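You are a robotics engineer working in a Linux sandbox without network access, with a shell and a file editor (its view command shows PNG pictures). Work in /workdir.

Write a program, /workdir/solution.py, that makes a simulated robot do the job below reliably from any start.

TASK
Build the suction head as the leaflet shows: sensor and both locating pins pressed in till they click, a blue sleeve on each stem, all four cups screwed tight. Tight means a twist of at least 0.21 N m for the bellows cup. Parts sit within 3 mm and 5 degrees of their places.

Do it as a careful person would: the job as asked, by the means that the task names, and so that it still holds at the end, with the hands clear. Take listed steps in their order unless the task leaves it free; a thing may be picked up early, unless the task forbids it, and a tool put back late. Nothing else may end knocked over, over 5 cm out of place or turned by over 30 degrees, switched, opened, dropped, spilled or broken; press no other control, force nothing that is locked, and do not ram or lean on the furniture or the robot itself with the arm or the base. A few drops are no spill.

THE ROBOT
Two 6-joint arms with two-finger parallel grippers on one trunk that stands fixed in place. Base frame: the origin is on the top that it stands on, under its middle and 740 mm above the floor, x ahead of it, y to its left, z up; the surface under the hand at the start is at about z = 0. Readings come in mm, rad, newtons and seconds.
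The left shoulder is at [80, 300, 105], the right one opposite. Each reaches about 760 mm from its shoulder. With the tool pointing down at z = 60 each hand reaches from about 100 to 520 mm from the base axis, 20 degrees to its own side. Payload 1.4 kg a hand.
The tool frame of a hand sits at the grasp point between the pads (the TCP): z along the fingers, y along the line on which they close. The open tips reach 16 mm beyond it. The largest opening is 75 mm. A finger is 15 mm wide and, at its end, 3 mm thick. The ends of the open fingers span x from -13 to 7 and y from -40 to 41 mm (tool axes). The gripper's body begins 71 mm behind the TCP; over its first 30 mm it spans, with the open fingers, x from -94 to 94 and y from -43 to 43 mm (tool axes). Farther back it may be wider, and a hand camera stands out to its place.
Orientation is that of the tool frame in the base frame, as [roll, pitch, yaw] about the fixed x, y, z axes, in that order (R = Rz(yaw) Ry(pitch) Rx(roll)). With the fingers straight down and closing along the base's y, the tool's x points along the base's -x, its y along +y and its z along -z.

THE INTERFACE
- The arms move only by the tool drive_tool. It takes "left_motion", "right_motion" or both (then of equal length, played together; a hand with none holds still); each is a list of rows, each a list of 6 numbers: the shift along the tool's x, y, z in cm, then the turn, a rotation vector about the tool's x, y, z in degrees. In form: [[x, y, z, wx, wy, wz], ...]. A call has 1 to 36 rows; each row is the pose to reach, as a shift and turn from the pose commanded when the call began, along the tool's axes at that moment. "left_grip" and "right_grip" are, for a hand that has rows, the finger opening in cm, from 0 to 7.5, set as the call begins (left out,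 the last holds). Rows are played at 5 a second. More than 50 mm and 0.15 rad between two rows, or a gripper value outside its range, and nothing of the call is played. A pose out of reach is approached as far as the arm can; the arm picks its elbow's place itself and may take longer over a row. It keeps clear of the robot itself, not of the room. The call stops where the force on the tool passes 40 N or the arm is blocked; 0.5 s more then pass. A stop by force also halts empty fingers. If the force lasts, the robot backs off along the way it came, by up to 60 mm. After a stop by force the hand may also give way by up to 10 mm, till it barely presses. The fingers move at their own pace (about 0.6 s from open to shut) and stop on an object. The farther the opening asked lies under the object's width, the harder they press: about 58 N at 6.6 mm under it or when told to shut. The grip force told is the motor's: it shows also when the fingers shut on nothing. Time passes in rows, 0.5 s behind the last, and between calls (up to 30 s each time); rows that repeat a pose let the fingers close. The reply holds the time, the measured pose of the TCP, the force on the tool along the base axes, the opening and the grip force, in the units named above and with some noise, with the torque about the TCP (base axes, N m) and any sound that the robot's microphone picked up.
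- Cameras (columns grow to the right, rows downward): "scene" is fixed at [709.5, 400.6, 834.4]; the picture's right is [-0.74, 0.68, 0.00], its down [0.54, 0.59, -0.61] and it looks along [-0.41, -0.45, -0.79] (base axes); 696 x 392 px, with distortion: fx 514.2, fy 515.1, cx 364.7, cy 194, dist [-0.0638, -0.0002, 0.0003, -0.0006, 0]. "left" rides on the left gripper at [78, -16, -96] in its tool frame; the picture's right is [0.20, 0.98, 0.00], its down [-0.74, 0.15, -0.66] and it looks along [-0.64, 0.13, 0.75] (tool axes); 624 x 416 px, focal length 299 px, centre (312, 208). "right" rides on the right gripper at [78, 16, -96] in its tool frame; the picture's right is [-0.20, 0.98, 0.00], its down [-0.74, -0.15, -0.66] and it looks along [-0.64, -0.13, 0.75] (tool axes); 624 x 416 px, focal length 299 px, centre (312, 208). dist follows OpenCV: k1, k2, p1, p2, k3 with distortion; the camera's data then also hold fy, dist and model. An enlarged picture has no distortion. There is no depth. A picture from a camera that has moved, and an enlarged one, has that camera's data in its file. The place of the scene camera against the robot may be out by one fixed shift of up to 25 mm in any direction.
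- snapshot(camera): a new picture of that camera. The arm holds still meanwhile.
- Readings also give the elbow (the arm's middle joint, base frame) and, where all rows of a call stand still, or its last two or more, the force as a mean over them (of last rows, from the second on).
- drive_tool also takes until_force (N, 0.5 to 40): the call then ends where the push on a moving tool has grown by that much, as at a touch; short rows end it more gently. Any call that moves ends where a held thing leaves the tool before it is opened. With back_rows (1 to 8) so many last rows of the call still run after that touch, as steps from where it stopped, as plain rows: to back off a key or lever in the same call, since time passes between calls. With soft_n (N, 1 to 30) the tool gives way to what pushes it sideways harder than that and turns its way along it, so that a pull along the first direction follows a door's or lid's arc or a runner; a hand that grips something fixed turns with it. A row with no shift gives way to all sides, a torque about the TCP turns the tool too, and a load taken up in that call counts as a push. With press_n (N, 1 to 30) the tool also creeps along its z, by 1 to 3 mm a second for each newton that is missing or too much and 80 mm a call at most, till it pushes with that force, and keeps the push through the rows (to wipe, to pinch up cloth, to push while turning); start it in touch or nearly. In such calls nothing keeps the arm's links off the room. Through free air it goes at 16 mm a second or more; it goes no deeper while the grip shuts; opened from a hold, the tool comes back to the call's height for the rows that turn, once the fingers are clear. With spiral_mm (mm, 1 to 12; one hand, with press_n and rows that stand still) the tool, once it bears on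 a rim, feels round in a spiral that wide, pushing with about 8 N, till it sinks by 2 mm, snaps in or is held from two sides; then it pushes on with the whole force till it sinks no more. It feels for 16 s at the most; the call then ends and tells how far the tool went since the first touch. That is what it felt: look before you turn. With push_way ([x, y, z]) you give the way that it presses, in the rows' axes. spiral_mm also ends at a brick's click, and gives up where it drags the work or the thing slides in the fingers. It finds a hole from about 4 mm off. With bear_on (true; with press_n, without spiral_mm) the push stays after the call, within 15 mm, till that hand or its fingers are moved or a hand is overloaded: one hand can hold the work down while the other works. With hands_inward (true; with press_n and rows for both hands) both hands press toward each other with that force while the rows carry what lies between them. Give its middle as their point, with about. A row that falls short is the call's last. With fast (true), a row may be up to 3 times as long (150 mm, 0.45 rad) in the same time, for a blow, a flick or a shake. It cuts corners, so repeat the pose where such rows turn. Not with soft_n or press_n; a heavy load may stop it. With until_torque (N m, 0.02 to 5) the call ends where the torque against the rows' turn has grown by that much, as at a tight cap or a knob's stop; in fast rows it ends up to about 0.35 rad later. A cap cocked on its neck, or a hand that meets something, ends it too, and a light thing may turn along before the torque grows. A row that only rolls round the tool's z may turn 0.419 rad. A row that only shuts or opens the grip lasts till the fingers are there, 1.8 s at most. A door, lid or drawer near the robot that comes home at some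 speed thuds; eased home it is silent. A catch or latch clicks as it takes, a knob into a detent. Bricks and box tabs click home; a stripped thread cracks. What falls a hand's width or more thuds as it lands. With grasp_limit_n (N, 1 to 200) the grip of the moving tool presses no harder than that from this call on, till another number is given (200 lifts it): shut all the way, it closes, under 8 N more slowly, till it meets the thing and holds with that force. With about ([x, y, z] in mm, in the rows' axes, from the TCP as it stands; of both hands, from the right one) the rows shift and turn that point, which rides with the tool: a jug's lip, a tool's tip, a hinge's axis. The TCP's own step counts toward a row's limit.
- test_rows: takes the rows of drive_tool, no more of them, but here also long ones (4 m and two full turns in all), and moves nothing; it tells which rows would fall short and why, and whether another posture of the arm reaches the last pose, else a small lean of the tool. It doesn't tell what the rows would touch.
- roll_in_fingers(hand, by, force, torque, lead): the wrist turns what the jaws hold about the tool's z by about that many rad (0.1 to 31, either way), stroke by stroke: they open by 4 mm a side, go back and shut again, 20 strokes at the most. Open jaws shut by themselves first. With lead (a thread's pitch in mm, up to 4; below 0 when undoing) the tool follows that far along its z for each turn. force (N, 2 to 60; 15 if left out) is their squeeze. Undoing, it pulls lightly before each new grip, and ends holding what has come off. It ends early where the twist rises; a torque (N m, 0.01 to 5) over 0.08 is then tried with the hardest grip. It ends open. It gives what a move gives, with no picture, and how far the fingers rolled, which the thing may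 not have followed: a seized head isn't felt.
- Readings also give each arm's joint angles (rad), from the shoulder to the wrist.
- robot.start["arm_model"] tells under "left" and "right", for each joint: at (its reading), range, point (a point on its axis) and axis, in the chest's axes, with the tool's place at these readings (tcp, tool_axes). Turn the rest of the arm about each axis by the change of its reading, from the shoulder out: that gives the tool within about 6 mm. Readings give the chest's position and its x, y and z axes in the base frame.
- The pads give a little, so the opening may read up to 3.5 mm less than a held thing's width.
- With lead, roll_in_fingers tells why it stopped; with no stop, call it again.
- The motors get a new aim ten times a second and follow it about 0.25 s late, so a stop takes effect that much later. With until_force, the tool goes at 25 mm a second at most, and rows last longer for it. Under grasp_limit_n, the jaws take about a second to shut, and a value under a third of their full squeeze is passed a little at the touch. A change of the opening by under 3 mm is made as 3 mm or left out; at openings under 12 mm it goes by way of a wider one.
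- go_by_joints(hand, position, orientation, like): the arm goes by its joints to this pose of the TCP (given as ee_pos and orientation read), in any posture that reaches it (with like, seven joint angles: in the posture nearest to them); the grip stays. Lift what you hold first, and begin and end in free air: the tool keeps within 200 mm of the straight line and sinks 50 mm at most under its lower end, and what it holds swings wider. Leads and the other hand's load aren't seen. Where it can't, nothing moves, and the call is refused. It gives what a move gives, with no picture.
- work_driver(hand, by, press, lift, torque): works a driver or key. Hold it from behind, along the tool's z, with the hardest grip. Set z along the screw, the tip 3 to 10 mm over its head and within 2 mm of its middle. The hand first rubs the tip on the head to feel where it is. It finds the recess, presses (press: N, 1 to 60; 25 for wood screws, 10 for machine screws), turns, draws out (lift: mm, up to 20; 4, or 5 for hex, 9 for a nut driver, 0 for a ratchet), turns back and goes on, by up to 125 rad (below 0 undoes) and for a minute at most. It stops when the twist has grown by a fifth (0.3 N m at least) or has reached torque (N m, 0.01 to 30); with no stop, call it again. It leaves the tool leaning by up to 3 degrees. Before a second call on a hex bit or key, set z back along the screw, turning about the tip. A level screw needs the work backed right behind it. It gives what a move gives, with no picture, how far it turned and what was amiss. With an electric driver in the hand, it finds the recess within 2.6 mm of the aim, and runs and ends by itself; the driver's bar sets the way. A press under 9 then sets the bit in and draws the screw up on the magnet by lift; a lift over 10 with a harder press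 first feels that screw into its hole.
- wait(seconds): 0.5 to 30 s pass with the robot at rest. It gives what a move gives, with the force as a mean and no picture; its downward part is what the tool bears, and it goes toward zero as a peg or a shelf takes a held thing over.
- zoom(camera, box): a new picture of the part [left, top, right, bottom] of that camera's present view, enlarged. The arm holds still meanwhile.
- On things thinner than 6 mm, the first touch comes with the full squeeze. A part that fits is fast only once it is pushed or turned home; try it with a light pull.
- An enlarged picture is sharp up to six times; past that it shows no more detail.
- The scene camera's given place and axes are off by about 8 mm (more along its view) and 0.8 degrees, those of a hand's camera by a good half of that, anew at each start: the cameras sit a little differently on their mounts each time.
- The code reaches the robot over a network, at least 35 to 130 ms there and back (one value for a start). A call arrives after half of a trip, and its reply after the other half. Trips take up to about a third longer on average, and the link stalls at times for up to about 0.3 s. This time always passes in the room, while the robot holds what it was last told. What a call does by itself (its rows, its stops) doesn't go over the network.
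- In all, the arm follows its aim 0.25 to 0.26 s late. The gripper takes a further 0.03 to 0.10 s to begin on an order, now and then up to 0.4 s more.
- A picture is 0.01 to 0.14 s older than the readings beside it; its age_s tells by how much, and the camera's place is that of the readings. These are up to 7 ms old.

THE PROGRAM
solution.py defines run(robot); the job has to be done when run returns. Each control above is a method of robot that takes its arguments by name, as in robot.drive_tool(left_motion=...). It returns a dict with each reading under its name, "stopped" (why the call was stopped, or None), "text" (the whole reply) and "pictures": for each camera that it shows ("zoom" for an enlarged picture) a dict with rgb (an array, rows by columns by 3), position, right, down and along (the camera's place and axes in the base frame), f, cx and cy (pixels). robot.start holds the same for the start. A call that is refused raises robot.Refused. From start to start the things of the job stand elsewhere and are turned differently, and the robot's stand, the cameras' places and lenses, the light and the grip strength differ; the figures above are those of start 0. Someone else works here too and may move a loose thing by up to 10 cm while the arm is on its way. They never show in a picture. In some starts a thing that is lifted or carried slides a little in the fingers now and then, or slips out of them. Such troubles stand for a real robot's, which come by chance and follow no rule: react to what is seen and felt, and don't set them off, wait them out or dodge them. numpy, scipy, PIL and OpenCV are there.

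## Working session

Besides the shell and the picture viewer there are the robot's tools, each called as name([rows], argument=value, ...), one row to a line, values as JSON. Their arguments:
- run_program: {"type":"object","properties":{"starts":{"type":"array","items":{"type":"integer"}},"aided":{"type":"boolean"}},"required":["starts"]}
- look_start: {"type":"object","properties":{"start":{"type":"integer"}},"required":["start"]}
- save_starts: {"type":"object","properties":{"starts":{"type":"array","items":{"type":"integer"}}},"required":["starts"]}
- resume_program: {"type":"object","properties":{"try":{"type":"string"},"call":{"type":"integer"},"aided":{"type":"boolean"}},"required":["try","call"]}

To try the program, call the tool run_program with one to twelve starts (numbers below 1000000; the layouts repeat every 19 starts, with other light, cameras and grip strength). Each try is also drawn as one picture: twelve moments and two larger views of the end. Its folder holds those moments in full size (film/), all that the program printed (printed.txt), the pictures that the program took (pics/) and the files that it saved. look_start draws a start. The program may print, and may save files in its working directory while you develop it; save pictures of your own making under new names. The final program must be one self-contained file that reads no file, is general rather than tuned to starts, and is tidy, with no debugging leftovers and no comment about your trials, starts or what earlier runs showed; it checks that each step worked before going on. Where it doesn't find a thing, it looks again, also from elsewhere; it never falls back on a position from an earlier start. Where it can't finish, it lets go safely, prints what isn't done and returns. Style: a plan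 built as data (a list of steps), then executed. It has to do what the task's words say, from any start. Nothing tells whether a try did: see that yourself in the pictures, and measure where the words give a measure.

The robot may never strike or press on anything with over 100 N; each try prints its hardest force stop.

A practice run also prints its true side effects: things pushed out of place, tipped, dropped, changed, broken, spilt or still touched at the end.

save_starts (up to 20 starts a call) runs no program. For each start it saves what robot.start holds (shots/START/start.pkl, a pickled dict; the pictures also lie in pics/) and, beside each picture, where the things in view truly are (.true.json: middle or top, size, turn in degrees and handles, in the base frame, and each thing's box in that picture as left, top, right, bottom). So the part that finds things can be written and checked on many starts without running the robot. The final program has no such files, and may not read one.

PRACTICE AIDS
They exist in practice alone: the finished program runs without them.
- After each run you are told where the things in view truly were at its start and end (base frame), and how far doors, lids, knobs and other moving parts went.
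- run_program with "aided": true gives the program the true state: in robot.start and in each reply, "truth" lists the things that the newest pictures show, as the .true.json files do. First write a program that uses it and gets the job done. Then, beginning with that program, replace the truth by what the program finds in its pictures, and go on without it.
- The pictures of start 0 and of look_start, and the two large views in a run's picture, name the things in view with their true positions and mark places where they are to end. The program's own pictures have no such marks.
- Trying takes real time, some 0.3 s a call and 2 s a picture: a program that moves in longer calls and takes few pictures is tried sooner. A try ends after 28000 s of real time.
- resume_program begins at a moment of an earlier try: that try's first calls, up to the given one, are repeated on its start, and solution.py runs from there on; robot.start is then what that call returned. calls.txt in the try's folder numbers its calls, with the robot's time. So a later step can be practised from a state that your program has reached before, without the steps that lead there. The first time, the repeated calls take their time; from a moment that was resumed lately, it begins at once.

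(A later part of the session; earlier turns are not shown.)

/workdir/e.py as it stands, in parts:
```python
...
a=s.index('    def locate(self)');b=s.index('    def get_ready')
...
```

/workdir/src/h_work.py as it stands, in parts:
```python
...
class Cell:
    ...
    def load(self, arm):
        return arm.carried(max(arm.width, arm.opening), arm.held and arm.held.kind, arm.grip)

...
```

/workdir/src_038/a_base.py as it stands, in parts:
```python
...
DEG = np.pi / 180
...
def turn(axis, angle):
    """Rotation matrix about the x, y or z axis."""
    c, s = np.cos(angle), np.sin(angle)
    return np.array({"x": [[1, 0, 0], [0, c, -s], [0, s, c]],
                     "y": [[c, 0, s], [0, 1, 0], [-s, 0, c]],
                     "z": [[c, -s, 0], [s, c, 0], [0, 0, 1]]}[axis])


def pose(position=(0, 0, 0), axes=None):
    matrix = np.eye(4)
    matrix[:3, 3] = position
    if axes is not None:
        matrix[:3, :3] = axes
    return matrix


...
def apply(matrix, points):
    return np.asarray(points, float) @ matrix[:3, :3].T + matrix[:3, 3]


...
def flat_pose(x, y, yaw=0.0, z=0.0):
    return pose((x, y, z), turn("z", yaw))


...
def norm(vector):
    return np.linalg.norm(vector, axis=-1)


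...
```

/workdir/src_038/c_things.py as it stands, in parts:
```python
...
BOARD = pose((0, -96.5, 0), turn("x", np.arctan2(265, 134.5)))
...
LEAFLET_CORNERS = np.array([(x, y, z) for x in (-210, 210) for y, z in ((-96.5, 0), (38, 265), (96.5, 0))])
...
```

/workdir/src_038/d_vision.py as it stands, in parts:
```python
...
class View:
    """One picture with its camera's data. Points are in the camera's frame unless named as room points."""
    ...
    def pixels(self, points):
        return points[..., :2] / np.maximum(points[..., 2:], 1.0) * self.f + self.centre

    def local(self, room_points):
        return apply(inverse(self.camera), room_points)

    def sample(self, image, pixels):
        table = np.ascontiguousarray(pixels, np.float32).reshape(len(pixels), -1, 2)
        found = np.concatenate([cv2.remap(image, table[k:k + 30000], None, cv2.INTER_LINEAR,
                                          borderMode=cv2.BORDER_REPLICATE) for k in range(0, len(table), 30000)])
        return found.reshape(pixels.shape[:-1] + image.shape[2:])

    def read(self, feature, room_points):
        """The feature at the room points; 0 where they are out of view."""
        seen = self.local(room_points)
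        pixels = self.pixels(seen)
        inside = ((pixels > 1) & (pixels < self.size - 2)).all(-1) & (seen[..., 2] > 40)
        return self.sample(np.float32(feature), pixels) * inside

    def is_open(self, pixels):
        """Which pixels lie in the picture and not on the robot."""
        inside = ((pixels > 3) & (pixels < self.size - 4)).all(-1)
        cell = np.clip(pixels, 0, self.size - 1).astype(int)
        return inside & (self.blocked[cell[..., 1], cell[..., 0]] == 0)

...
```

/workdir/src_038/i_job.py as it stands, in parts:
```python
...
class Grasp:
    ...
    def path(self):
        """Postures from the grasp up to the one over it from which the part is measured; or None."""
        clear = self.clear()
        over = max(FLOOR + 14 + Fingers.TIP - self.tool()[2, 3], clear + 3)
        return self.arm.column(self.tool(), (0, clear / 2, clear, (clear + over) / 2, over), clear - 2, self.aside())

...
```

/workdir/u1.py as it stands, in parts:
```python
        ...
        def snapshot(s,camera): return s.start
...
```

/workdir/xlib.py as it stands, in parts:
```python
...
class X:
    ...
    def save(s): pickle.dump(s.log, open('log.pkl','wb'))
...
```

View /workdir/v/a.png

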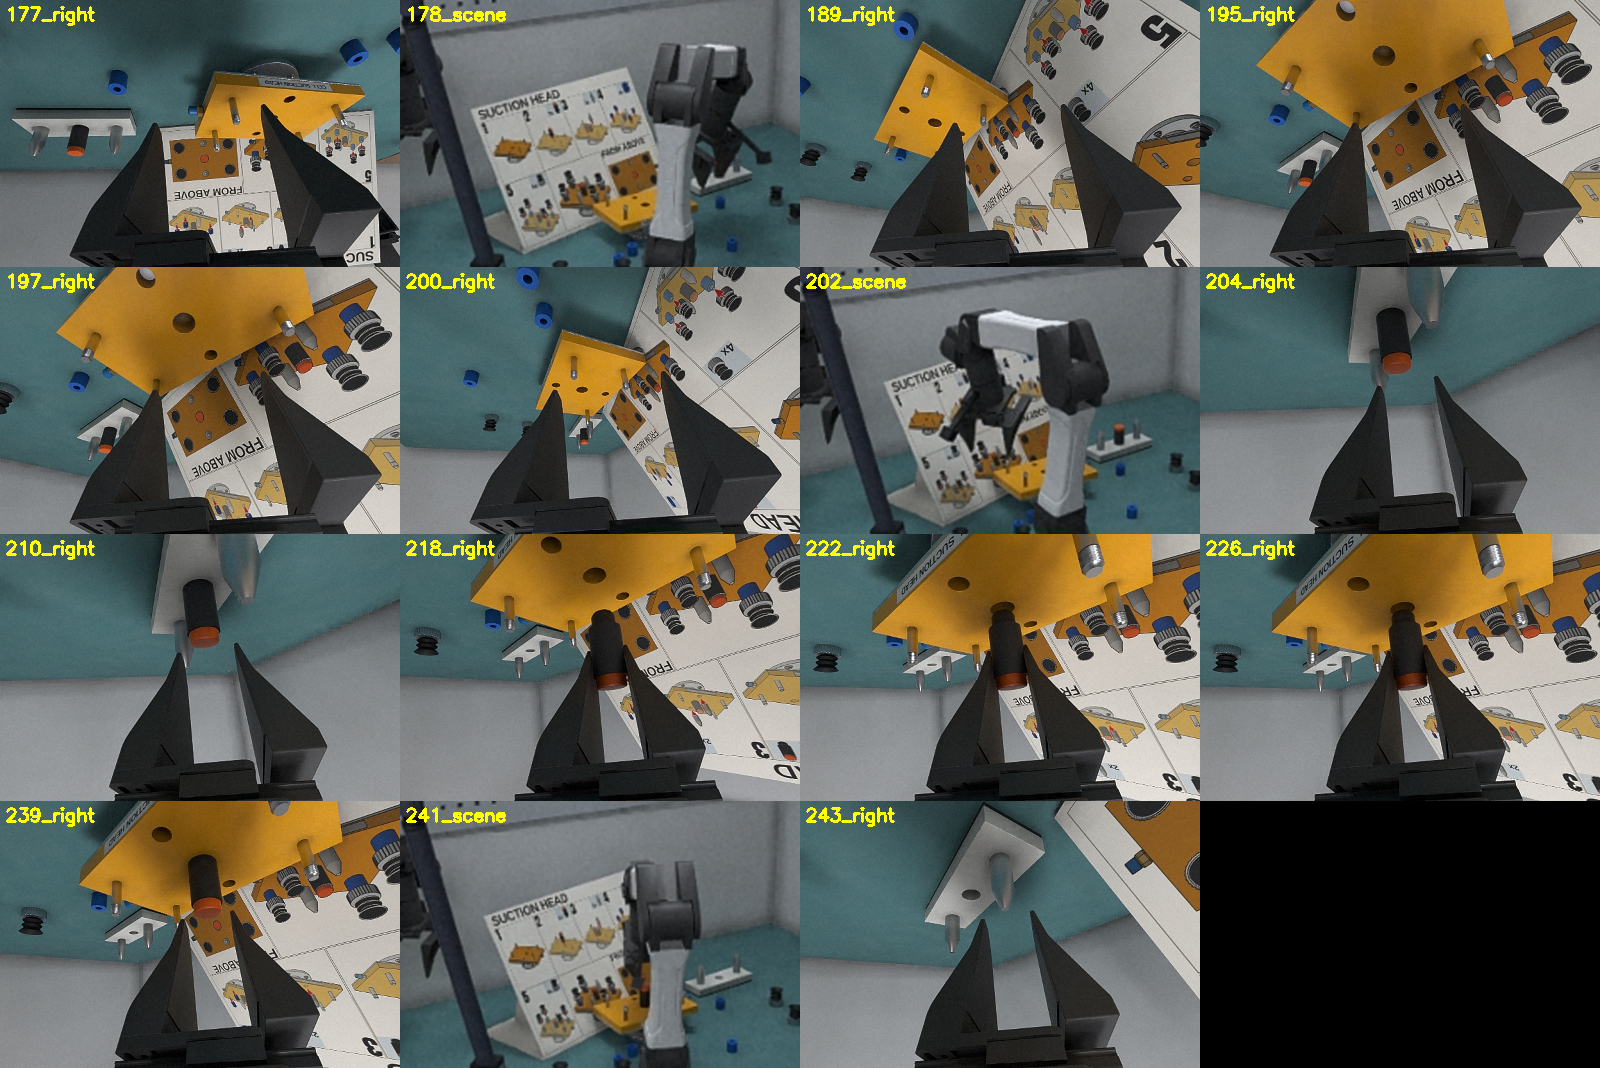

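```bash
cd /workdir && python - <<'E'
import glob,os,json,numpy as np
d='runs/040_start450/'
calls=[l.split() for l in open(d+'calls.txt') if l[0].isdigit()]
pics=[f for f in sorted(glob.glob(d+'pics/*.png'),key=lambda f:int(os.path.basename(f).split('_')[0])) if not os.path.basename(f).startswith('000')]
it=iter(pics)
for c in calls[:200]:
    s=''
    if c[3] in('snapshot','zoom'):
        f=next(it);s=os.path.basename(f)
        j=f[:-3]+'json'
        if os.path.exists(j) and 'right' in s:
            J=json.load(open(j));s+=str({k:np.round(v,2).tolist() for k,v in J.items() if k in('position','along')})
    if 140<=int(c[0])<=180: print(*c,s)
E
grep -h "leaflet" runs/03[5-8]_*/log.txt | wc -l
python - <<'E'
import glob,re,numpy as np
for f in sorted(glob.glob('/workdir/runs/03[3-8]_*/log.txt')):
    L=[]
    for l in open(f):
        m=re.match(r'\[(\d+)\] leaflet (\S+) \[\s*(\S+)\s+(\S+)\s*\] (\S+)',l)
        if m: L.append([float(x) for x in m.groups()])
    if not L: continue
    L=np.array(L);ch=[(int(L[i,0]),L[i,1],int(np.hypot(*(L[i,2:4]-L[i-1,2:4]))),round(L[i,4]-L[i-1,4],1)) for i in range(1,len(L)) if abs(L[i,2:]-L[i-1,2:]).max()>0.1]
    if ch: print(f.split('/')[-2],'first score',L[0,1],[tuple(map(float,c)) for c in ch])
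E
```

```text
140 320.2 s zoom 168_zoom.png
141 324.6 s drive_tool 
142 324.6 s snapshot 170_right.png{'position': [299.2, -107.4, 209.4], 'along': [0.72, -0.24, -0.65]}
143 324.9 s zoom 171_zoom.png
144 326.6 s snapshot 172_scene.png
145 326.8 s zoom 173_zoom.png
146 327.7 s zoom 174_zoom.png
147 328.8 s zoom 175_zoom.png
148 335.9 s drive_tool 
149 335.9 s snapshot 177_right.png{'position': [328.1, -422.8, 188.3], 'along': [0.43, 0.75, -0.49]}
150 336.1 s snapshot 178_scene.png
151 336.4 s zoom 179_zoom.png
152 338.0 s zoom 180_zoom.png
153 339.0 s zoom 181_zoom.png
154 346.2 s drive_tool 
155 364.9 s drive_tool 
156 365.6 s drive_tool 
157 366.5 s drive_tool 
158 377.6 s drive_tool 
159 380.9 s drive_tool 
160 381.0 s snapshot 189_right.png{'position': [180.5, -86.3, 244.0], 'along': [0.75, -0.1, -0.65]}
161 381.2 s zoom 190_zoom.png
162 382.8 s zoom 191_zoom.png
163 384.2 s zoom 192_zoom.png
164 389.0 s drive_tool 
165 389.0 s snapshot 195_right.png{'position': [280.8, -196.2, 211.8], 'along': [0.74, 0.13, -0.65]}
166 389.1 s zoom 196_zoom.png
167 389.9 s snapshot 197_right.png{'position': [280.8, -196.2, 211.7], 'along': [0.74, 0.13, -0.65]}
168 390.0 s zoom 198_zoom.png
169 395.7 s drive_tool 
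170 395.8 s snapshot 200_right.png{'position': [134.8, -89.3, 220.9], 'along': [0.82, -0.31, -0.49]}
171 395.8 s zoom 201_zoom.png
172 396.4 s snapshot 202_scene.png
173 404.4 s drive_tool 
174 404.4 s snapshot 204_right.png{'position': [512.8, -254.3, 124.0], 'along': [0.88, -0.37, -0.29]}
175 404.5 s zoom 205_zoom.png
176 405.5 s test_rows 
177 408.7 s drive_tool 
178 412.2 s drive_tool 
179 415.0 s drive_tool 
180 415.1 s snapshot 210_right.png{'position': [516.0, -259.6, 115.2], 'along': [0.88, -0.37, -0.29]}
625
033_start101 first score 0.39 [(27.0, 0.59, 8.0, -4.5)]
033_start212 first score 0.44 [(28.0, 0.55, 12.0, -6.0)]
033_start232 first score 0.48 [(26.0, 0.57, 8.0, -4.5)]
033_start255 first score 0.44 [(631.0, 0.31, 8.0, -1.5)]
033_start263 first score 0.39 [(28.0, 0.41, 4.0, -7.5)]
033_start265 first score 0.53 [(27.0, 0.59, 5.0, 0.0)]
033_start271 first score 0.49 [(22.0, 0.55, 8.0, -4.5)]
034_start0 first score 0.4 [(21.0, 0.56, 4.0, 0.0)]
034_start2 first score 0.43 [(21.0, 0.59, 12.0, -3.0), (140.0, 0.51, 5.0, -3.0), (162.0, 0.59, 5.0, 3.0)]
034_start3 first score 0.44 [(20.0, 0.61, 4.0, -6.0), (89.0, 0.6, 4.0, 0.0)]
034_start6 first score 0.42 [(20.0, 0.53, 8.0, 3.0)]
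034_start9 first score 0.41 [(20.0, 0.51, 16.0, -1.5)]
035_start101 first score 0.38 [(27.0, 0.58, 8.0, 0.0)]
035_start232 first score 0.47 [(26.0, 0.58, 5.0, -3.0)]
035_start255 first score 0.46 [(46.0, 0.54, 12.0, -3.0), (248.0, 0.37, 8.0, 0.0)]
035_start400 first score 0.47 [(22.0, 0.52, 12.0, -1.5)]
035_start401 first score 0.41 [(20.0, 0.56, 8.0, -3.0), (392.0, 0.47, 4.0, -3.0), (483.0, 0.47, 5.0, 4.5), (489.0, 0.56, 4.0, -1.5)]
035_start402 first score 0.19 [(20.0, 0.59, 8.0, -1.5), (168.0, 0.47, 8.0, -3.0), (527.0, 0.49, 16.0, 4.5)]
035_start403 first score 0.46 [(26.0, 0.55, 12.0, -3.0)]
035_start404 first score 0.49 [(20.0, 0.59, 5.0, -4.5), (566.0, 0.44, 5.0, -3.0)]
035_start405 first score 0.42 [(485.0, 0.43, 22.0, 1.5)]
035_start406 first score 0.5 [(247.0, 0.31, 4.0, -1.5)]
036_start0 first score 0.45 [(21.0, 0.56, 4.0, 1.5), (295.0, 0.28, 8.0, -3.0), (323.0, 0.57, 8.0, 3.0)]
036_start1 first score 0.5 [(84.0, 0.45, 12.0, -1.5)]
036_start15 first score 0.47 [(311.0, 0.48, 5.0, 0.0)]
036_start2 first score 0.45 [(21.0, 0.59, 12.0, -3.0), (214.0, 0.38, 8.0, 1.5), (749.0, 0.32, 12.0, -4.5), (758.0, 0.34, 16.0, 3.0)]
036_start3 first score 0.44 [(20.0, 0.62, 4.0, -6.0), (118.0, 0.46, 4.0, -1.5), (157.0, 0.35, 4.0, 1.5)]
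036_start6 first score 0.39 [(20.0, 0.53, 8.0, 3.0), (206.0, 0.35, 82.0, -1.5), (231.0, 0.53, 82.0, 1.5)]
036_start7 first score 0.48 [(58.0, 0.38, 8.0, -4.5), (138.0, 0.42, 8.0, 4.5)]
036_start9 first score 0.41 [(20.0, 0.51, 20.0, -3.0)]
037_start409 first score 0.46 [(21.0, 0.52, 12.0, -4.5)]
037_start410 first score 0.49 [(21.0, 0.57, 4.0, -3.0)]
037_start411 first score 0.45 [(21.0, 0.59, 5.0, -3.0)]
037_start412 first score 0.4 [(23.0, 0.43, 12.0, 1.5), (179.0, 0.32, 5.0, 0.0)]
037_start413 first score 0.5 [(20.0, 0.57, 5.0, -4.5)]
037_start415 first score 0.41 [(20.0, 0.54, 0.0, -6.0), (66.0, 0.47, 5.0, -1.5), (162.0, 0.46, 5.0, 1.5), (202.0, 0.49, 8.0, -3.0)]
037_start416 first score 0.44 [(21.0, 0.46, 5.0, -4.5)]
037_start418 first score 0.38 [(20.0, 0.66, 20.0, 1.5)]
037_start419 first score 0.49 [(22.0, 0.62, 8.0, -3.0)]
037_start420 first score 0.42 [(20.0, 0.64, 12.0, -3.0)]
038_start421 first score 0.47 [(20.0, 0.58, 0.0, -1.5)]
038_start422 first score 0.46 [(34.0, 0.4, 8.0, -3.0), (694.0, 0.52, 8.0, 1.5)]
038_start423 first score 0.51 [(21.0, 0.61, 5.0, -3.0)]
038_start425 first score 0.49 [(20.0, 0.61, 8.0, -4.5), (271.0, 0.51, 8.0, -1.5), (476.0, 0.49, 11.0, 4.5), (488.0, 0.6, 8.0, -3.0)]
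038_start426 first score 0.42 [(20.0, 0.52, 5.0, -3.0)]
038_start427 first score 0.48 [(21.0, 0.61, 5.0, -3.0)]
038_start428 first score 0.44 [(20.0, 0.55, 8.0, -3.0)]
038_start429 first score 0.5 [(169.0, 0.52, 5.0, -1.5)]
038_start430 first score 0.46 [(21.0, 0.59, 4.0, -3.0), (131.0, 0.45, 8.0, 0.0)]
038_start431 first score 0.42 [(20.0, 0.59, 4.0, 0.0)]
```

```bash
cd /workdir && cat > solution.py <<'E'
def run(robot):
    s=robot.start
    print({k:s[k] for k in ('t','right_ee_pos','right_orientation','right_contact_force','right_joint angles','right_elbow','stopped') if k in s})
    robot.snapshot(camera='scene');robot.snapshot(camera='right')
E
```

```text
(no output)
```

resume_program(try="040_start450", call=154)

```text
start 450: the program ran to its end; ended at 346 s after 2 calls; force stops 0; side effects: none; picture: runs/043_start450/film.png
truly, at the start (base frame, mm): spacer sleeve middle [201.0, -177.0, 11.0], turned -70.0 degrees; spacer sleeve middle [249.0, -192.0, 11.0], turned -12.0 degrees; spacer sleeve middle [308.0, -381.0, 11.0], turned -26.0 degrees; spacer sleeve middle [500.0, -329.0, 11.0], turned -42.0 degrees; bellows cup middle [151.0, -199.0, 19.0], turned -117.0 degrees; bellows cup middle [120.0, -88.0, 19.0], turned -133.0 degrees; bellows cup middle [460.0, -494.0, 19.0], turned -172.0 degrees; bellows cup middle [543.0, -447.0, 19.0], turned -140.0 degrees; locating pin middle [581.0, -270.0, 37.0], turned -131.0 degrees; locating pin middle [664.0, -342.0, 37.0], turned -131.0 degrees; part sensor middle [623.0, -306.0, 36.0], turned -131.0 degrees; leaflet middle [433.0, -17.0, 133.0], turned -32.0 degrees
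truly, at the end (base frame, mm): spacer sleeve middle [201.0, -177.0, 11.0], turned -70.0 degrees; spacer sleeve middle [249.0, -192.0, 11.0], turned -12.0 degrees; spacer sleeve middle [308.0, -381.0, 11.0], turned -26.0 degrees; spacer sleeve middle [500.0, -329.0, 11.0], turned -42.0 degrees; bellows cup middle [151.0, -199.0, 19.0], turned -117.0 degrees; bellows cup middle [120.0, -88.0, 19.0], turned -133.0 degrees; bellows cup middle [460.0, -494.0, 19.0], turned -172.0 degrees; bellows cup middle [543.0, -447.0, 19.0], turned -140.0 degrees; locating pin middle [581.0, -270.0, 37.0], turned -131.0 degrees; locating pin middle [664.0, -342.0, 37.0], turned -131.0 degrees; part sensor middle [623.0, -306.0, 36.0], turned -131.0 degrees; leaflet middle [433.0, -17.0, 133.0], turned -32.0 degrees
{'t': 346.2, 'right_ee_pos': [189.9, -110.0, 163.5], 'right_orientation': [-3.131, 0.145, -2.239], 'right_contact_force': [1.3, 1.8, -0.2], 'right_joint angles': [0.972, -0.113, 0.0, 1.765, 1.347, 1.592, 0.07], 'right_elbow': [53.9, -308.1, 367.0], 'stopped': None}
```

resume_program(try="040_start450", call=155)

```text
start 450: the program ran to its end; ended at 365 s after 2 calls; force stops 0; side effects: none; picture: runs/044_start450/film.png
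truly, at the start (base frame, mm): spacer sleeve middle [201.0, -177.0, 11.0], turned -70.0 degrees; spacer sleeve middle [249.0, -192.0, 11.0], turned -12.0 degrees; spacer sleeve middle [308.0, -381.0, 11.0], turned -26.0 degrees; spacer sleeve middle [500.0, -329.0, 11.0], turned -42.0 degrees; bellows cup middle [151.0, -199.0, 19.0], turned -117.0 degrees; bellows cup middle [120.0, -88.0, 19.0], turned -133.0 degrees; bellows cup middle [460.0, -494.0, 19.0], turned -172.0 degrees; bellows cup middle [543.0, -447.0, 19.0], turned -140.0 degrees; locating pin middle [581.0, -270.0, 37.0], turned -131.0 degrees; locating pin middle [664.0, -342.0, 37.0], turned -131.0 degrees; part sensor middle [623.0, -306.0, 36.0], turned -131.0 degrees; leaflet middle [433.0, -17.0, 133.0], turned -32.0 degrees
truly, at the end (base frame, mm): spacer sleeve middle [201.0, -177.0, 11.0], turned -70.0 degrees; spacer sleeve middle [249.0, -192.0, 11.0], turned -12.0 degrees; spacer sleeve middle [308.0, -381.0, 11.0], turned -26.0 degrees; spacer sleeve middle [500.0, -329.0, 11.0], turned -42.0 degrees; bellows cup middle [151.0, -199.0, 19.0], turned -117.0 degrees; bellows cup middle [120.0, -88.0, 19.0], turned -133.0 degrees; bellows cup middle [460.0, -494.0, 19.0], turned -172.0 degrees; bellows cup middle [543.0, -447.0, 19.0], turned -140.0 degrees; locating pin middle [581.0, -270.0, 37.0], turned -131.0 degrees; locating pin middle [664.0, -342.0, 37.0], turned -131.0 degrees; part sensor middle [623.0, -306.0, 36.0], turned -131.0 degrees; leaflet middle [420.0, -43.0, 133.0], turned -27.0 degrees
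{'t': 364.9, 'right_ee_pos': [189.3, -110.4, 163.3], 'right_orientation': [-3.131, 0.145, -2.239], 'right_contact_force': [1.1, 1.7, -0.4], 'right_joint angles': [0.974, -0.115, 0.0, 1.766, 1.347, 1.592, 0.07], 'right_elbow': [53.9, -308.1, 367.0], 'stopped': None}
```

resume_program(try="040_start450", call=158)

```text
start 450: the program ran to its end; ended at 378 s after 2 calls; force stops 0; side effects: none; picture: runs/045_start450/film.png
truly, at the start (base frame, mm): spacer sleeve middle [201.0, -177.0, 11.0], turned -70.0 degrees; spacer sleeve middle [249.0, -192.0, 11.0], turned -12.0 degrees; spacer sleeve middle [308.0, -381.0, 11.0], turned -26.0 degrees; spacer sleeve middle [500.0, -329.0, 11.0], turned -42.0 degrees; bellows cup middle [151.0, -199.0, 19.0], turned -117.0 degrees; bellows cup middle [120.0, -88.0, 19.0], turned -133.0 degrees; bellows cup middle [460.0, -494.0, 19.0], turned -172.0 degrees; bellows cup middle [543.0, -447.0, 19.0], turned -140.0 degrees; locating pin middle [581.0, -270.0, 37.0], turned -131.0 degrees; locating pin middle [664.0, -342.0, 37.0], turned -131.0 degrees; part sensor middle [623.0, -306.0, 36.0], turned -131.0 degrees; leaflet middle [433.0, -17.0, 133.0], turned -32.0 degrees
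truly, at the end (base frame, mm): spacer sleeve middle [201.0, -177.0, 11.0], turned -70.0 degrees; spacer sleeve middle [249.0, -192.0, 11.0], turned -12.0 degrees; spacer sleeve middle [308.0, -381.0, 11.0], turned -26.0 degrees; spacer sleeve middle [500.0, -329.0, 11.0], turned -42.0 degrees; bellows cup middle [151.0, -199.0, 19.0], turned -117.0 degrees; bellows cup middle [120.0, -88.0, 19.0], turned -133.0 degrees; bellows cup middle [460.0, -494.0, 19.0], turned -172.0 degrees; bellows cup middle [543.0, -447.0, 19.0], turned -140.0 degrees; locating pin middle [581.0, -270.0, 37.0], turned -131.0 degrees; locating pin middle [664.0, -342.0, 37.0], turned -131.0 degrees; part sensor middle [623.0, -306.0, 36.0], turned -131.0 degrees; leaflet middle [420.0, -43.0, 133.0], turned -27.0 degrees
{'t': 377.6, 'right_ee_pos': [189.1, -110.6, 163.2], 'right_orientation': [-3.129, 0.143, -2.239], 'right_contact_force': [1.0, 1.5, -0.5], 'right_joint angles': [0.974, -0.115, 0.0, 1.768, 1.347, 1.592, 0.072], 'right_elbow': [53.9, -309.1, 367.0], 'stopped': None}
```

```bash
cd /workdir && cp final_040.py solution.py; ls runs | tail -4; sed -n 150,220p src/e_reach.py
```

```text
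042_start450
043_start450
044_start450
045_start450


def find_way(clearance, start, goal, wanted=22.0):
    """Postures that lead from start to goal with a gap that grows to the wanted one, or None."""
    ends = np.minimum(clearance(np.array([start, goal])), wanted) - 1.5

    def is_free(postures):
        needed = np.minimum(ends[0] + 0.1 * travel(postures, start), ends[1] + 0.1 * travel(postures, goal))
        return clearance(postures) >= np.minimum(needed, wanted)

    if is_free(between(start, goal, 10)).all():
        return [start, goal]
    random = np.random.default_rng(0)
    for spread in (40, 80, 140, 220):
        share = np.clip(random.uniform(-0.3, 1.3, (300, 1)), 0, 1)
        scatter = random.normal(size=(300, 6)) * random.uniform(0.3, 1, (300, 1)) * [0.6, 1, 1, 0.7, 0.15, 0.5]
        nodes = np.clip(start + share * (goal - start) + scatter * spread / LEVERS, LOWEST + 0.06, HIGHEST - 0.06)
        nodes = np.vstack([start, goal, nodes[is_free(nodes)][:70]])
        cost, known = travel(nodes[:, None], nodes[None]) + 25.0, set()
        for _ in range(250):
            before = dijkstra(cost, indices=1, return_predecessors=True)[1]
            if before[0] < 0:
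                break
            route = [0]
            while route[-1] != 1:
                route.append(before[route[-1]])
            for a, b in zip(route, route[1:]):
                if (a, b) not in known and not is_free(between(nodes[a], nodes[b], 10)).all():
                    cost[a, b] = cost[b, a] = np.inf
                    break
                known.add((a, b))
            else:
                return list(nodes[route])
    return None
```

View /workdir/runs/044_start450/film.png

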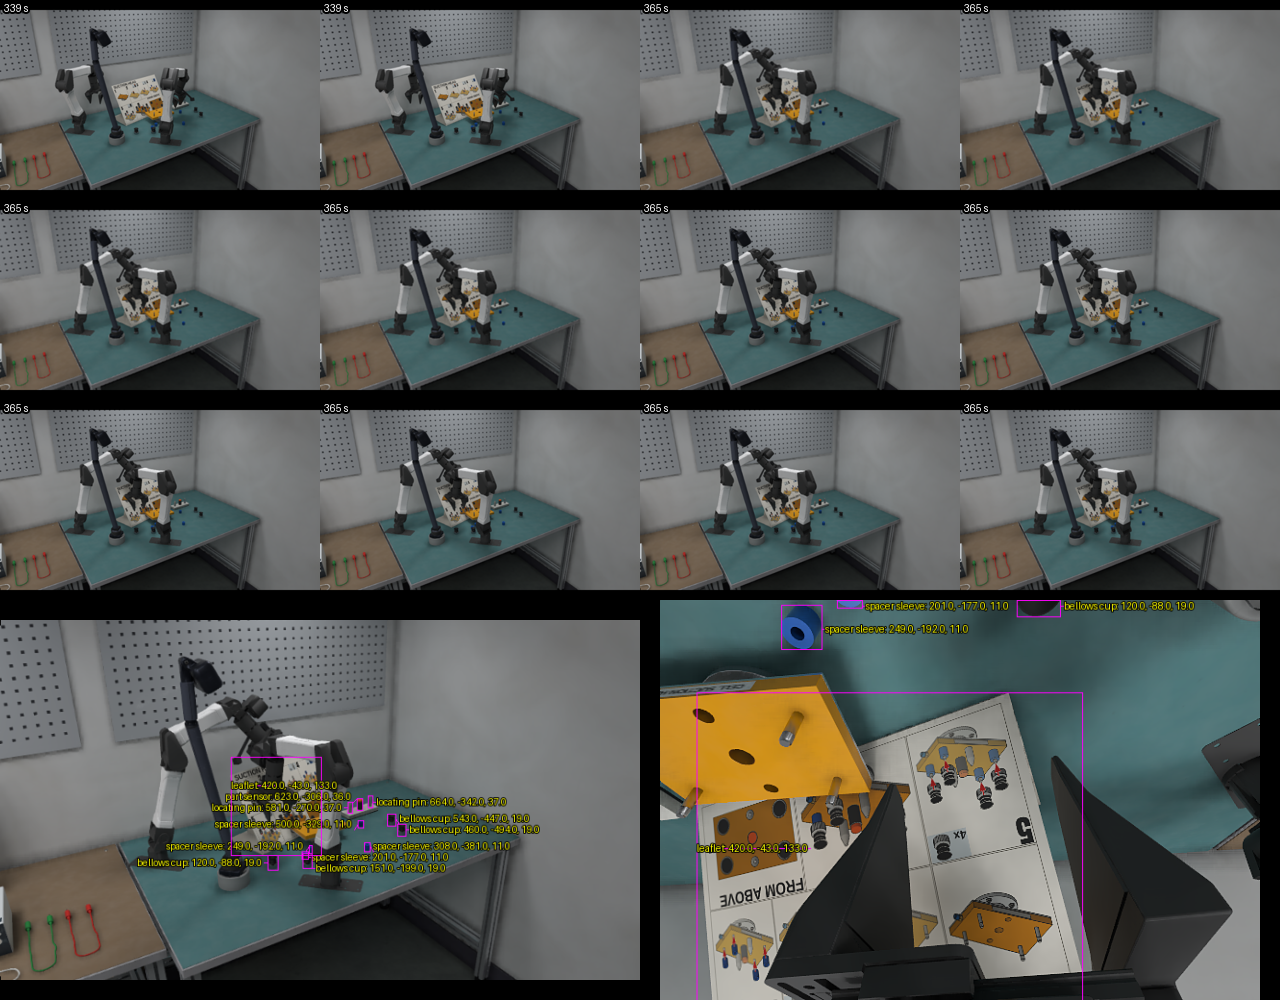

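```bash
cd /workdir && python -c "
import json;print(json.load(open('shots/450/pics/000_scene.true.json')))" | cut -c1-600; cat > q22.py <<'E'
import glob,re,json,sys,numpy as np
def truth(s):
    for k in range(s%19,460,19):
        for f in glob.glob(f'/workdir/shots/{k}/pics/*.true.json'):
            J=json.load(open(f));J=J if isinstance(J,list) else J.get('things',J)
            for t in J:
                if t['name']=='leaflet': return t
def corners(x,y,a):
    c,s=np.cos(np.radians(a)),np.sin(np.radians(a));P=np.array([(u,v) for u in(-210,210) for v in(-96,96)]);return P@np.array([[c,s],[-s,c]])+(x,y)
if __name__=='__main__':
    print(truth(450))
E
python q22.py
```

```text
{'time_s': 0.0, 'things': [{'name': 'spacer sleeve', 'centre': [201.0, -177.0, 11.0], 'size': [21.0, 21.0, 22.0], 'yaw': -70.0, 'tilt': 0, 'foot_top_z': [0.0, 22.0], 'box': [328, 252, 335, 260]}, {'name': 'spacer sleeve', 'centre': [249.0, -192.0, 11.0], 'size': [21.0, 21.0, 22.0], 'yaw': -12.0, 'tilt': 0, 'foot_top_z': [0.0, 22.0], 'box': [336, 245, 343, 254]}, {'name': 'spacer sleeve', 'centre': [308.0, -381.0, 11.0], 'size': [21.0, 21.0, 22.0], 'yaw': -26.0, 'tilt': 0, 'foot_top_z': [0.0, 22.0], 'box': [396, 242, 402, 252]}, {'name': 'spacer sleeve', 'centre': [500.0, -329.0, 11.0], 'size':
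{'name': 'leaflet', 'centre': [433.0, -17.0, 133.0], 'size': [420.0, 193.0, 265.0], 'yaw': -32.0, 'tilt': 0, 'foot_top_z': [0.0, 265.0], 'box': [136, 38, 364, 272]}
```

```bash
cd /workdir && cat > q23.py <<'E'
from q22 import *
out=[]
for f in sorted(glob.glob('/workdir/runs/03[3578]_*/log.txt'))+['/workdir/runs/042_start450/log.txt']:
    s=int(f.split('_start')[1].split('/')[0]);t=truth(s)
    if t is None: print('no truth',s);continue
    T=corners(*t['centre'][:2],t['yaw']);E=[];first=None
    for l in open(f):
        m=re.match(r'\[(\d+)\] leaflet (\S+) \[\s*(\S+)\s+(\S+)\s*\] (\S+)',l)
        if m: E.append(np.linalg.norm(corners(*map(float,m.groups()[2:]))-T,axis=1).max())
        m=re.match(r'\[(\d+)\] found \S+ \S+ \[.*?\] \S+ \[\s*(\S+)\s+(\S+)\s*\] (\S+)',l)
        if m and not E: first=np.linalg.norm(corners(*map(float,m.groups()[1:]))-T,axis=1).max()
    out.append((first,E[0],E[1] if len(E)>1 else E[0],max(E[1:] or E)))
    if max(out[-1])>22: print(f.split('/')[-2],np.round(out[-1]))
out=np.array(out);print('found, hand, scene, worst later');print(np.percentile(out,[50,90,100],axis=0).round())
E
python q23.py; sed -n '/^# ---.*edges\|^class Fit\|^def fit_edges/,$p' src/d_vision.py
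```

```text
033_start101 [36. 24. 13. 13.]
033_start212 [18. 22. 17. 17.]
033_start232 [52. 16. 17. 17.]
033_start255 [75. 11. 11. 14.]
033_start263 [ 8. 37.  8.  8.]
033_start265 [28. 16. 14. 14.]
033_start270 [79. 10. 10. 10.]
033_start271 [31. 26. 13. 13.]
033_start289 [35. 10. 10. 10.]
033_start308 [53. 12. 12. 12.]
035_start101 [36. 17. 10. 10.]
035_start232 [52. 16.  9.  9.]
035_start255 [75. 14. 14. 14.]
no truth 400
035_start401 [40. 19. 10. 17.]
035_start402 [13. 13. 15. 35.]
035_start403 [29. 13. 12. 12.]
035_start404 [33. 27. 13. 26.]
035_start405 [ 7. 15. 15. 38.]
035_start408 [25. 12. 12. 12.]
037_start409 [27. 23. 11. 11.]
no truth 411
037_start413 [26. 21. 12. 12.]
037_start414 [23. 17. 17. 17.]
037_start415 [34. 32.  8. 25.]
037_start416 [12. 28. 12. 12.]
037_start417 [65. 10. 10. 10.]
037_start418 [15. 22. 13. 13.]
no truth 419
037_start420 [19. 23.  8.  8.]
038_start421 [25.  9. 15. 15.]
038_start422 [25. 18.  5.  9.]
038_start424 [26. 24. 24. 24.]
038_start425 [28. 13. 15. 25.]
038_start427 [25. 12. 13. 13.]
038_start428 [33. 17.  9.  9.]
no truth 430
038_start432 [32. 15. 15. 15.]
042_start450 [122.   9.  44.  44.]
found, hand, scene, worst later
[[ 26.  16.  12.  13.]
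 [ 60.  25.  17.  25.]
 [122.  37.  44.  44.]]
class Fit:
    """A shape's place, how many of its edge points the pictures show, and how many of these lie on an edge."""
    x: np.ndarray
    place: np.ndarray
    shown: int
    count: int

    @property
    def share(self):
        return self.count / max(self.shown, 1)


def fit_edges(views, shape, place_of, x, prior, spread, reaches=(5, 3, 2, 1.5), shows=None):
    """Moves a shape until its edges lie on those of the pictures, all taken from one place.

    place_of(x) is the shape's pose in the camera's frame; x is expected at prior +- spread.
    """
    x, stiffness = np.array(x, float), np.diag(1 / np.square(spread))
    for reach in reaches:
        place = place_of(x)
        points, tangents = shape.edges(inverse(place)[:3, 3])
        if shows is not None:
            shown = shows(apply(place, points))
            points, tangents = points[shown], tangents[shown]
        rows, gaps, strengths = [np.zeros((0, len(x)))], [[]], [[]]
        for view in views:
            pixels, normals, shown = view.outline(place, points, tangents)
            if shown.any():
                gap, strength = view.nearest_edges(pixels[shown], normals[shown], reach)
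                slope = jacobian(lambda y: view.pixels(apply(place_of(y), points[shown])), x)[1]
                rows.append(np.einsum("ni,nik->nk", normals[shown], slope))
                gaps.append(gap)
                strengths.append(strength)
        rows, gaps, strengths = np.vstack(rows), np.concatenate(gaps), np.concatenate(strengths)
        trust = strengths ** 2 / (strengths ** 2 + 3.0 ** 2)
        step = np.zeros(len(x))
        for scale in (1.0, 0.6, 0.4, 0.3, 0.3):
            weight = trust / (1 + ((gaps - rows @ step) / (scale * reach)) ** 2) ** 2 / 0.6 ** 2
            information = rows.T @ (weight[:, None] * rows)
            step = np.linalg.solve(information + stiffness, rows.T @ (weight * gaps) + stiffness @ (prior - x))
        x += step
    met = (np.abs(gaps - rows @ step) < 0.8) & (strengths > 1.5)
    return Fit(x, place_of(x), len(met), int(met.sum()))


def grid(*spans):
    """All combinations of steps; a span is (half range, step), or 0 for none."""
    steps = [np.arange(-int(s[0] / s[1]), int(s[0] / s[1]) + 1) * s[1] if s else [0.0] for s in spans]
    return np.stack(np.meshgrid(*steps), -1).reshape(-1, len(spans))


def find_edges(views, shape, place_of, prior, spread, trials, reaches=(4, 3, 2, 1.5), shows=None, keep=3):
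    """Like fit_edges, but begins at the most promising of many trial offsets from the prior."""
    view, prior, place = views[0], np.array(prior, float), place_of(np.array(prior, float))
    points, tangents = shape.edges(inverse(place)[:3, 3])
    _, normals, shown = view.outline(place, points, tangents)
    if shows is not None:
        shown &= shows(apply(place, points))
    chosen = np.flatnonzero(shown)[::1 + shown.sum() // 250]
    starts = [prior]
    if len(chosen) > 10:
        pixels, slope = jacobian(lambda x: view.pixels(apply(place_of(x), points[chosen])), prior)
        moved = pixels + np.einsum("nik,tk->tni", slope, trials)
        score = view.edge_score(moved, normals[chosen]).mean(1)
        score -= 0.003 * np.sum((trials / spread) ** 2, 1)
        starts = []
        while len(starts) < keep and score.max() > -1:
            best = score.argmax()
            starts.append(prior + trials[best])
            score[np.abs(moved[:, ::8] - moved[best, ::8]).max((1, 2)) < 4] = -9
    fits = [fit_edges(views, shape, place_of, x, prior, spread, reaches, shows) for x in starts]
    return max(fits, key=lambda f: f.share - 0.003 * np.sum(((f.x - prior) / spread) ** 2))
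```

```bash
cd /workdir && nproc && free -g | head -2 && mkdir -p lf && cat > q24.py <<'E'
import os
os.environ['OMP_NUM_THREADS']=os.environ['OPENBLAS_NUM_THREADS']='1'
import pickle,sys,glob,numpy as np,cv2,io,contextlib
from multiprocessing import Pool
cv2.setNumThreads(1)
class Halt(BaseException): pass
def one(run):
    if os.path.exists(f'lf/{run}.pkl'): return
    st,rec=pickle.load(open(f'/workdir/runs/{run}/rec.pkl','rb'));G={'__name__':'sol'}
    exec(open(f'/workdir/runs/{run}/solution.py').read().split('\nimport time,pickle')[0],G);G['log']=lambda *a,**k:None;G['DUMP']={}
    out=[]
    class R:
        start=st;n=0
        class Refused(Exception):pass
        def __getattr__(s,name):
            def f(**k):
                if s.n>=len(rec) or rec[s.n][0]!=name: raise Halt
                s.n+=1;return rec[s.n-1][2]
            return f
    r=R();B=G['Bench'];fl=B.follow_leaflet
    def spy(s,view):
        before=s.leaflet.copy();fl(s,view)
        out.append(dict(n=r.n,rgb=view.rgb,f=view.f,centre=view.centre,camera=view.camera,blocked=view.blocked.copy(),before=before,after=s.leaflet.copy(),plate=s.plate.copy(),hand=view.rgb.shape[1]==624 and view.rgb.shape[0]==416 and abs(view.f-299)<25 and view.camera[2,3]<450))
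    B.follow_leaflet=spy
    try:
        with contextlib.redirect_stdout(io.StringIO()): G['run'](r)
    except Halt: pass
    pickle.dump(out,open(f'lf/{run}.pkl','wb'));print(run,len(out),r.n,len(rec),flush=True)
runs=['042_start450','036_start6']+[os.path.basename(p) for p in sorted(glob.glob('runs/03[578]_*'))+sorted(glob.glob('runs/033_*'))]
with Pool(int(sys.argv[1])) as p: p.map(one,runs,1)
E
timeout 570 python q24.py $(nproc) | tr '\n' ';'
```

```text
2
               total        used        free      shared  buff/cache   available
Mem:               3           0           3           0           0           3
036_start6 3 27 566;042_start450 2 92 94;035_start101 13 702 702;035_start232 16 805 805;035_start255 13 654 654;035_start401 14 674 674;035_start400 13 725 725;035_start402 13 732 732;035_start403 14 711 711;035_start404 14 651 651;035_start405 16 661 661;035_start406 15 645 645;035_start407 13 709 709;035_start408 14 742 742;
```

```bash
cd /workdir && sed -i 's/^    B.follow_leaflet=spy/    def spy2(s,view):\n        spy(s,view)\n        if len(out)>=3: raise Halt\n    B.follow_leaflet=spy2/' q24.py && timeout 570 python q24.py 2 | tr '\n' ';'; ls lf | wc -l
```

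```text
037_start410 3 35 669;037_start409 3 35 667;037_start411 3 33 649;037_start412 3 29 751;037_start414 3 28 630;037_start413 3 26 658;037_start415 3 21 661;037_start417 3 74 713;037_start418 3 21 764;037_start419 3 23 613;037_start420 3 26 873;038_start421 3 26 717;037_start416 3 96 729;038_start423 3 22 674;038_start422 3 51 783;038_start425 3 21 699;038_start424 3 52 651;038_start426 3 26 634;038_start427 3 22 675;038_start428 3 21 672;038_start430 3 22 688;038_start431 3 43 682;038_start429 3 53 694;038_start432 3 26 683;033_start101 3 28 954;033_start212 3 29 686;033_start217 3 36 643;033_start224 3 35 685;033_start232 3 27 809;033_start255 3 23 837;033_start265 3 28 645;033_start263 3 29 618;033_start271 3 23 769;033_start289 3 26 685;033_start308 1 736 736;49
```

save_starts(starts=[400])

```text
shots/400: start.pkl, pics/000_scene.true.json, pics/000_right.true.json, pics/000_left.true.json
```

```bash
cd /workdir && cat > lfl.py <<'E'
import glob,pickle,sys,numpy as np,cv2
from q22 import truth as _t,corners
G={}
exec(''.join(open(f).read() for f in sorted(glob.glob('/workdir/src/*.py'))),G);G['log']=lambda *a,**k:None
globals().update({k:v for k,v in G.items() if not k.startswith('__')})
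np.set_printoptions(precision=2,suppress=True,linewidth=200)
def truth(s):
    t=_t(s) or dict(centre=[582,-183],yaw=-94);return flat_pose(*t['centre'][:2],t['yaw']*DEG)
def view_of(d):
    r,dn,al,p=d['camera'][:3].T
    v=View(dict(rgb=d['rgb'],f=d['f'],cx=d['centre'][0]+.5,cy=d['centre'][1]+.5,right=r,down=dn,along=al,position=p));v.blocked=d['blocked'].copy();return v
def data():
    for f in sorted(glob.glob('/workdir/lf/*.pkl')):
        s=int(f.split('_start')[1][:-4]);yield f[12:-4],truth(s),pickle.load(open(f,'rb'))
def err(a,b): return norm(apply(a,LEAFLET_CORNERS)-apply(b,LEAFLET_CORNERS)).max()
E
cat > q25.py <<'E'
from lfl import *
ims=[];acc=[[],[]]
u,w=np.meshgrid(np.arange(-240,240,.75),np.arange(330,-30,-.75));P=np.stack([u,w,0*u],-1)
for name,T,D in data():
    for k,d in enumerate(D[:2]):
        v=view_of(d);seen=v.local(apply(T@BOARD,P));px=v.pixels(seen)
        im=v.sample(v.rgb.astype(np.float32),px);ok=v.is_open(px)&(seen[...,2]>10)
        im[~ok]=np.nan;acc[0 if d['hand'] else 1].append(im/np.nanpercentile(im,85)*200 if ok.any() else im)
out=[np.nan_to_num(np.nanmedian(np.array(a),0)).clip(0,255).astype(np.uint8) for a in acc]
for o in out:
    cv2.rectangle(o,(int(30/.75),int(33/.75)),(int(450/.75),int(330/.75)),(255,0,0),1)
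cv2.imwrite('v/a.png',np.hstack(out)[...,::-1]);print([len(a) for a in acc])
E
python q25.py 2>/dev/null
```

```text
[49, 48]
```

View /workdir/v/a.png

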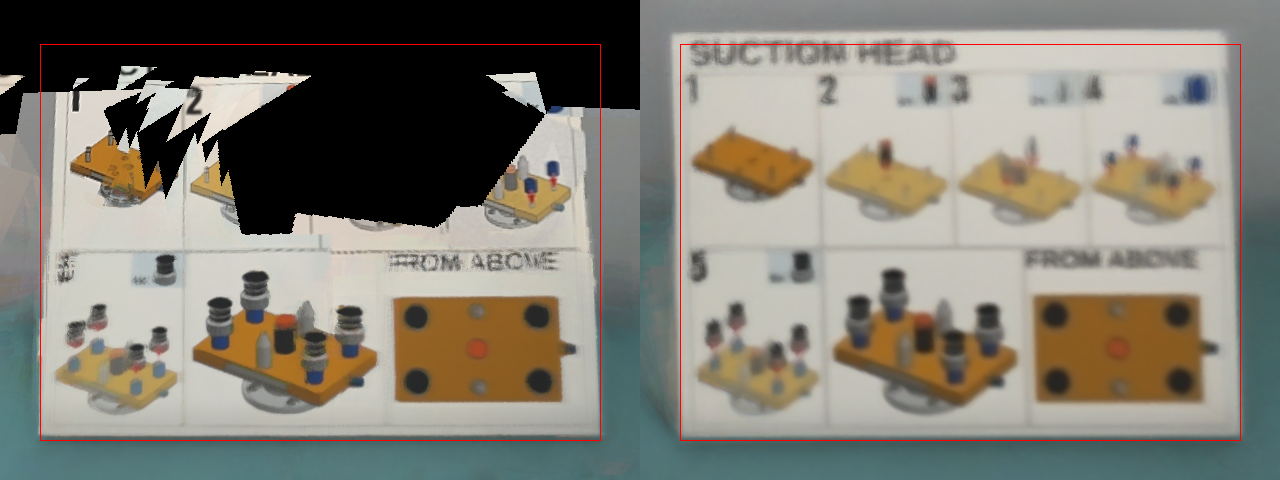

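```bash
cd /workdir && cat > q26.py <<'E'
from lfl import *
import warnings;warnings.simplefilter('ignore')
from scipy.optimize import minimize
V=[]
for name,T,D in data():
    for d in D[:2]:
        v=view_of(d);g=np.log(v.smooth[...,0]+8);g=cv2.GaussianBlur(g,(0,0),1.0)
        V.append((v,T,g,d['hand']))
def rect(x,step,feat=None,box=(-205,205,290,5)):
    B=pose((0,x[0],0),turn('x',x[1]*DEG))
    u,w=np.meshgrid(np.arange(box[0],box[1],step),np.arange(box[2],box[3],-step));P=np.stack([u,w,0*u],-1);out=[]
    for v,T,g,h in V:
        seen=v.local(apply(T@B,P));px=v.pixels(seen);im=v.sample(g if feat is None else v.rgb.astype(np.float32),px);ok=v.is_open(px)&(seen[...,2]>10);im[~ok]=np.nan
        out.append(im-np.nanpercentile(im,80) if feat is None else im/np.nanpercentile(im,85)*200)
    return np.array(out)
def cost(x):
    R=rect(x,3.);return np.nanmean(np.minimum(np.abs(R-np.nanmedian(R,0)),.5))
r=minimize(cost,[-96.5,62],method='Nelder-Mead',options=dict(initial_simplex=[[-96.5,63],[-92,63],[-96.5,61]],xatol=.1,fatol=1e-5,maxfev=50));print(r.x,r.fun,cost([-96.5,63.1]))
R=rect(r.x,.6,1,(-225,225,315,-15));h=np.array([v[3] for v in V])
out=[np.nan_to_num(np.nanmedian(a,0)).clip(0,255).astype(np.uint8) for a in (R[h],R[~h])]
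np.save('v/board.npy',out)
for o in out: cv2.rectangle(o,(25,30),(725,525),(255,0,0),1)
cv2.imwrite('v/a.png',np.hstack(out)[...,::-1])
E
timeout 560 python q26.py
```

```text
[-97.7   60.55] 0.06638213992118835 0.0709461
```

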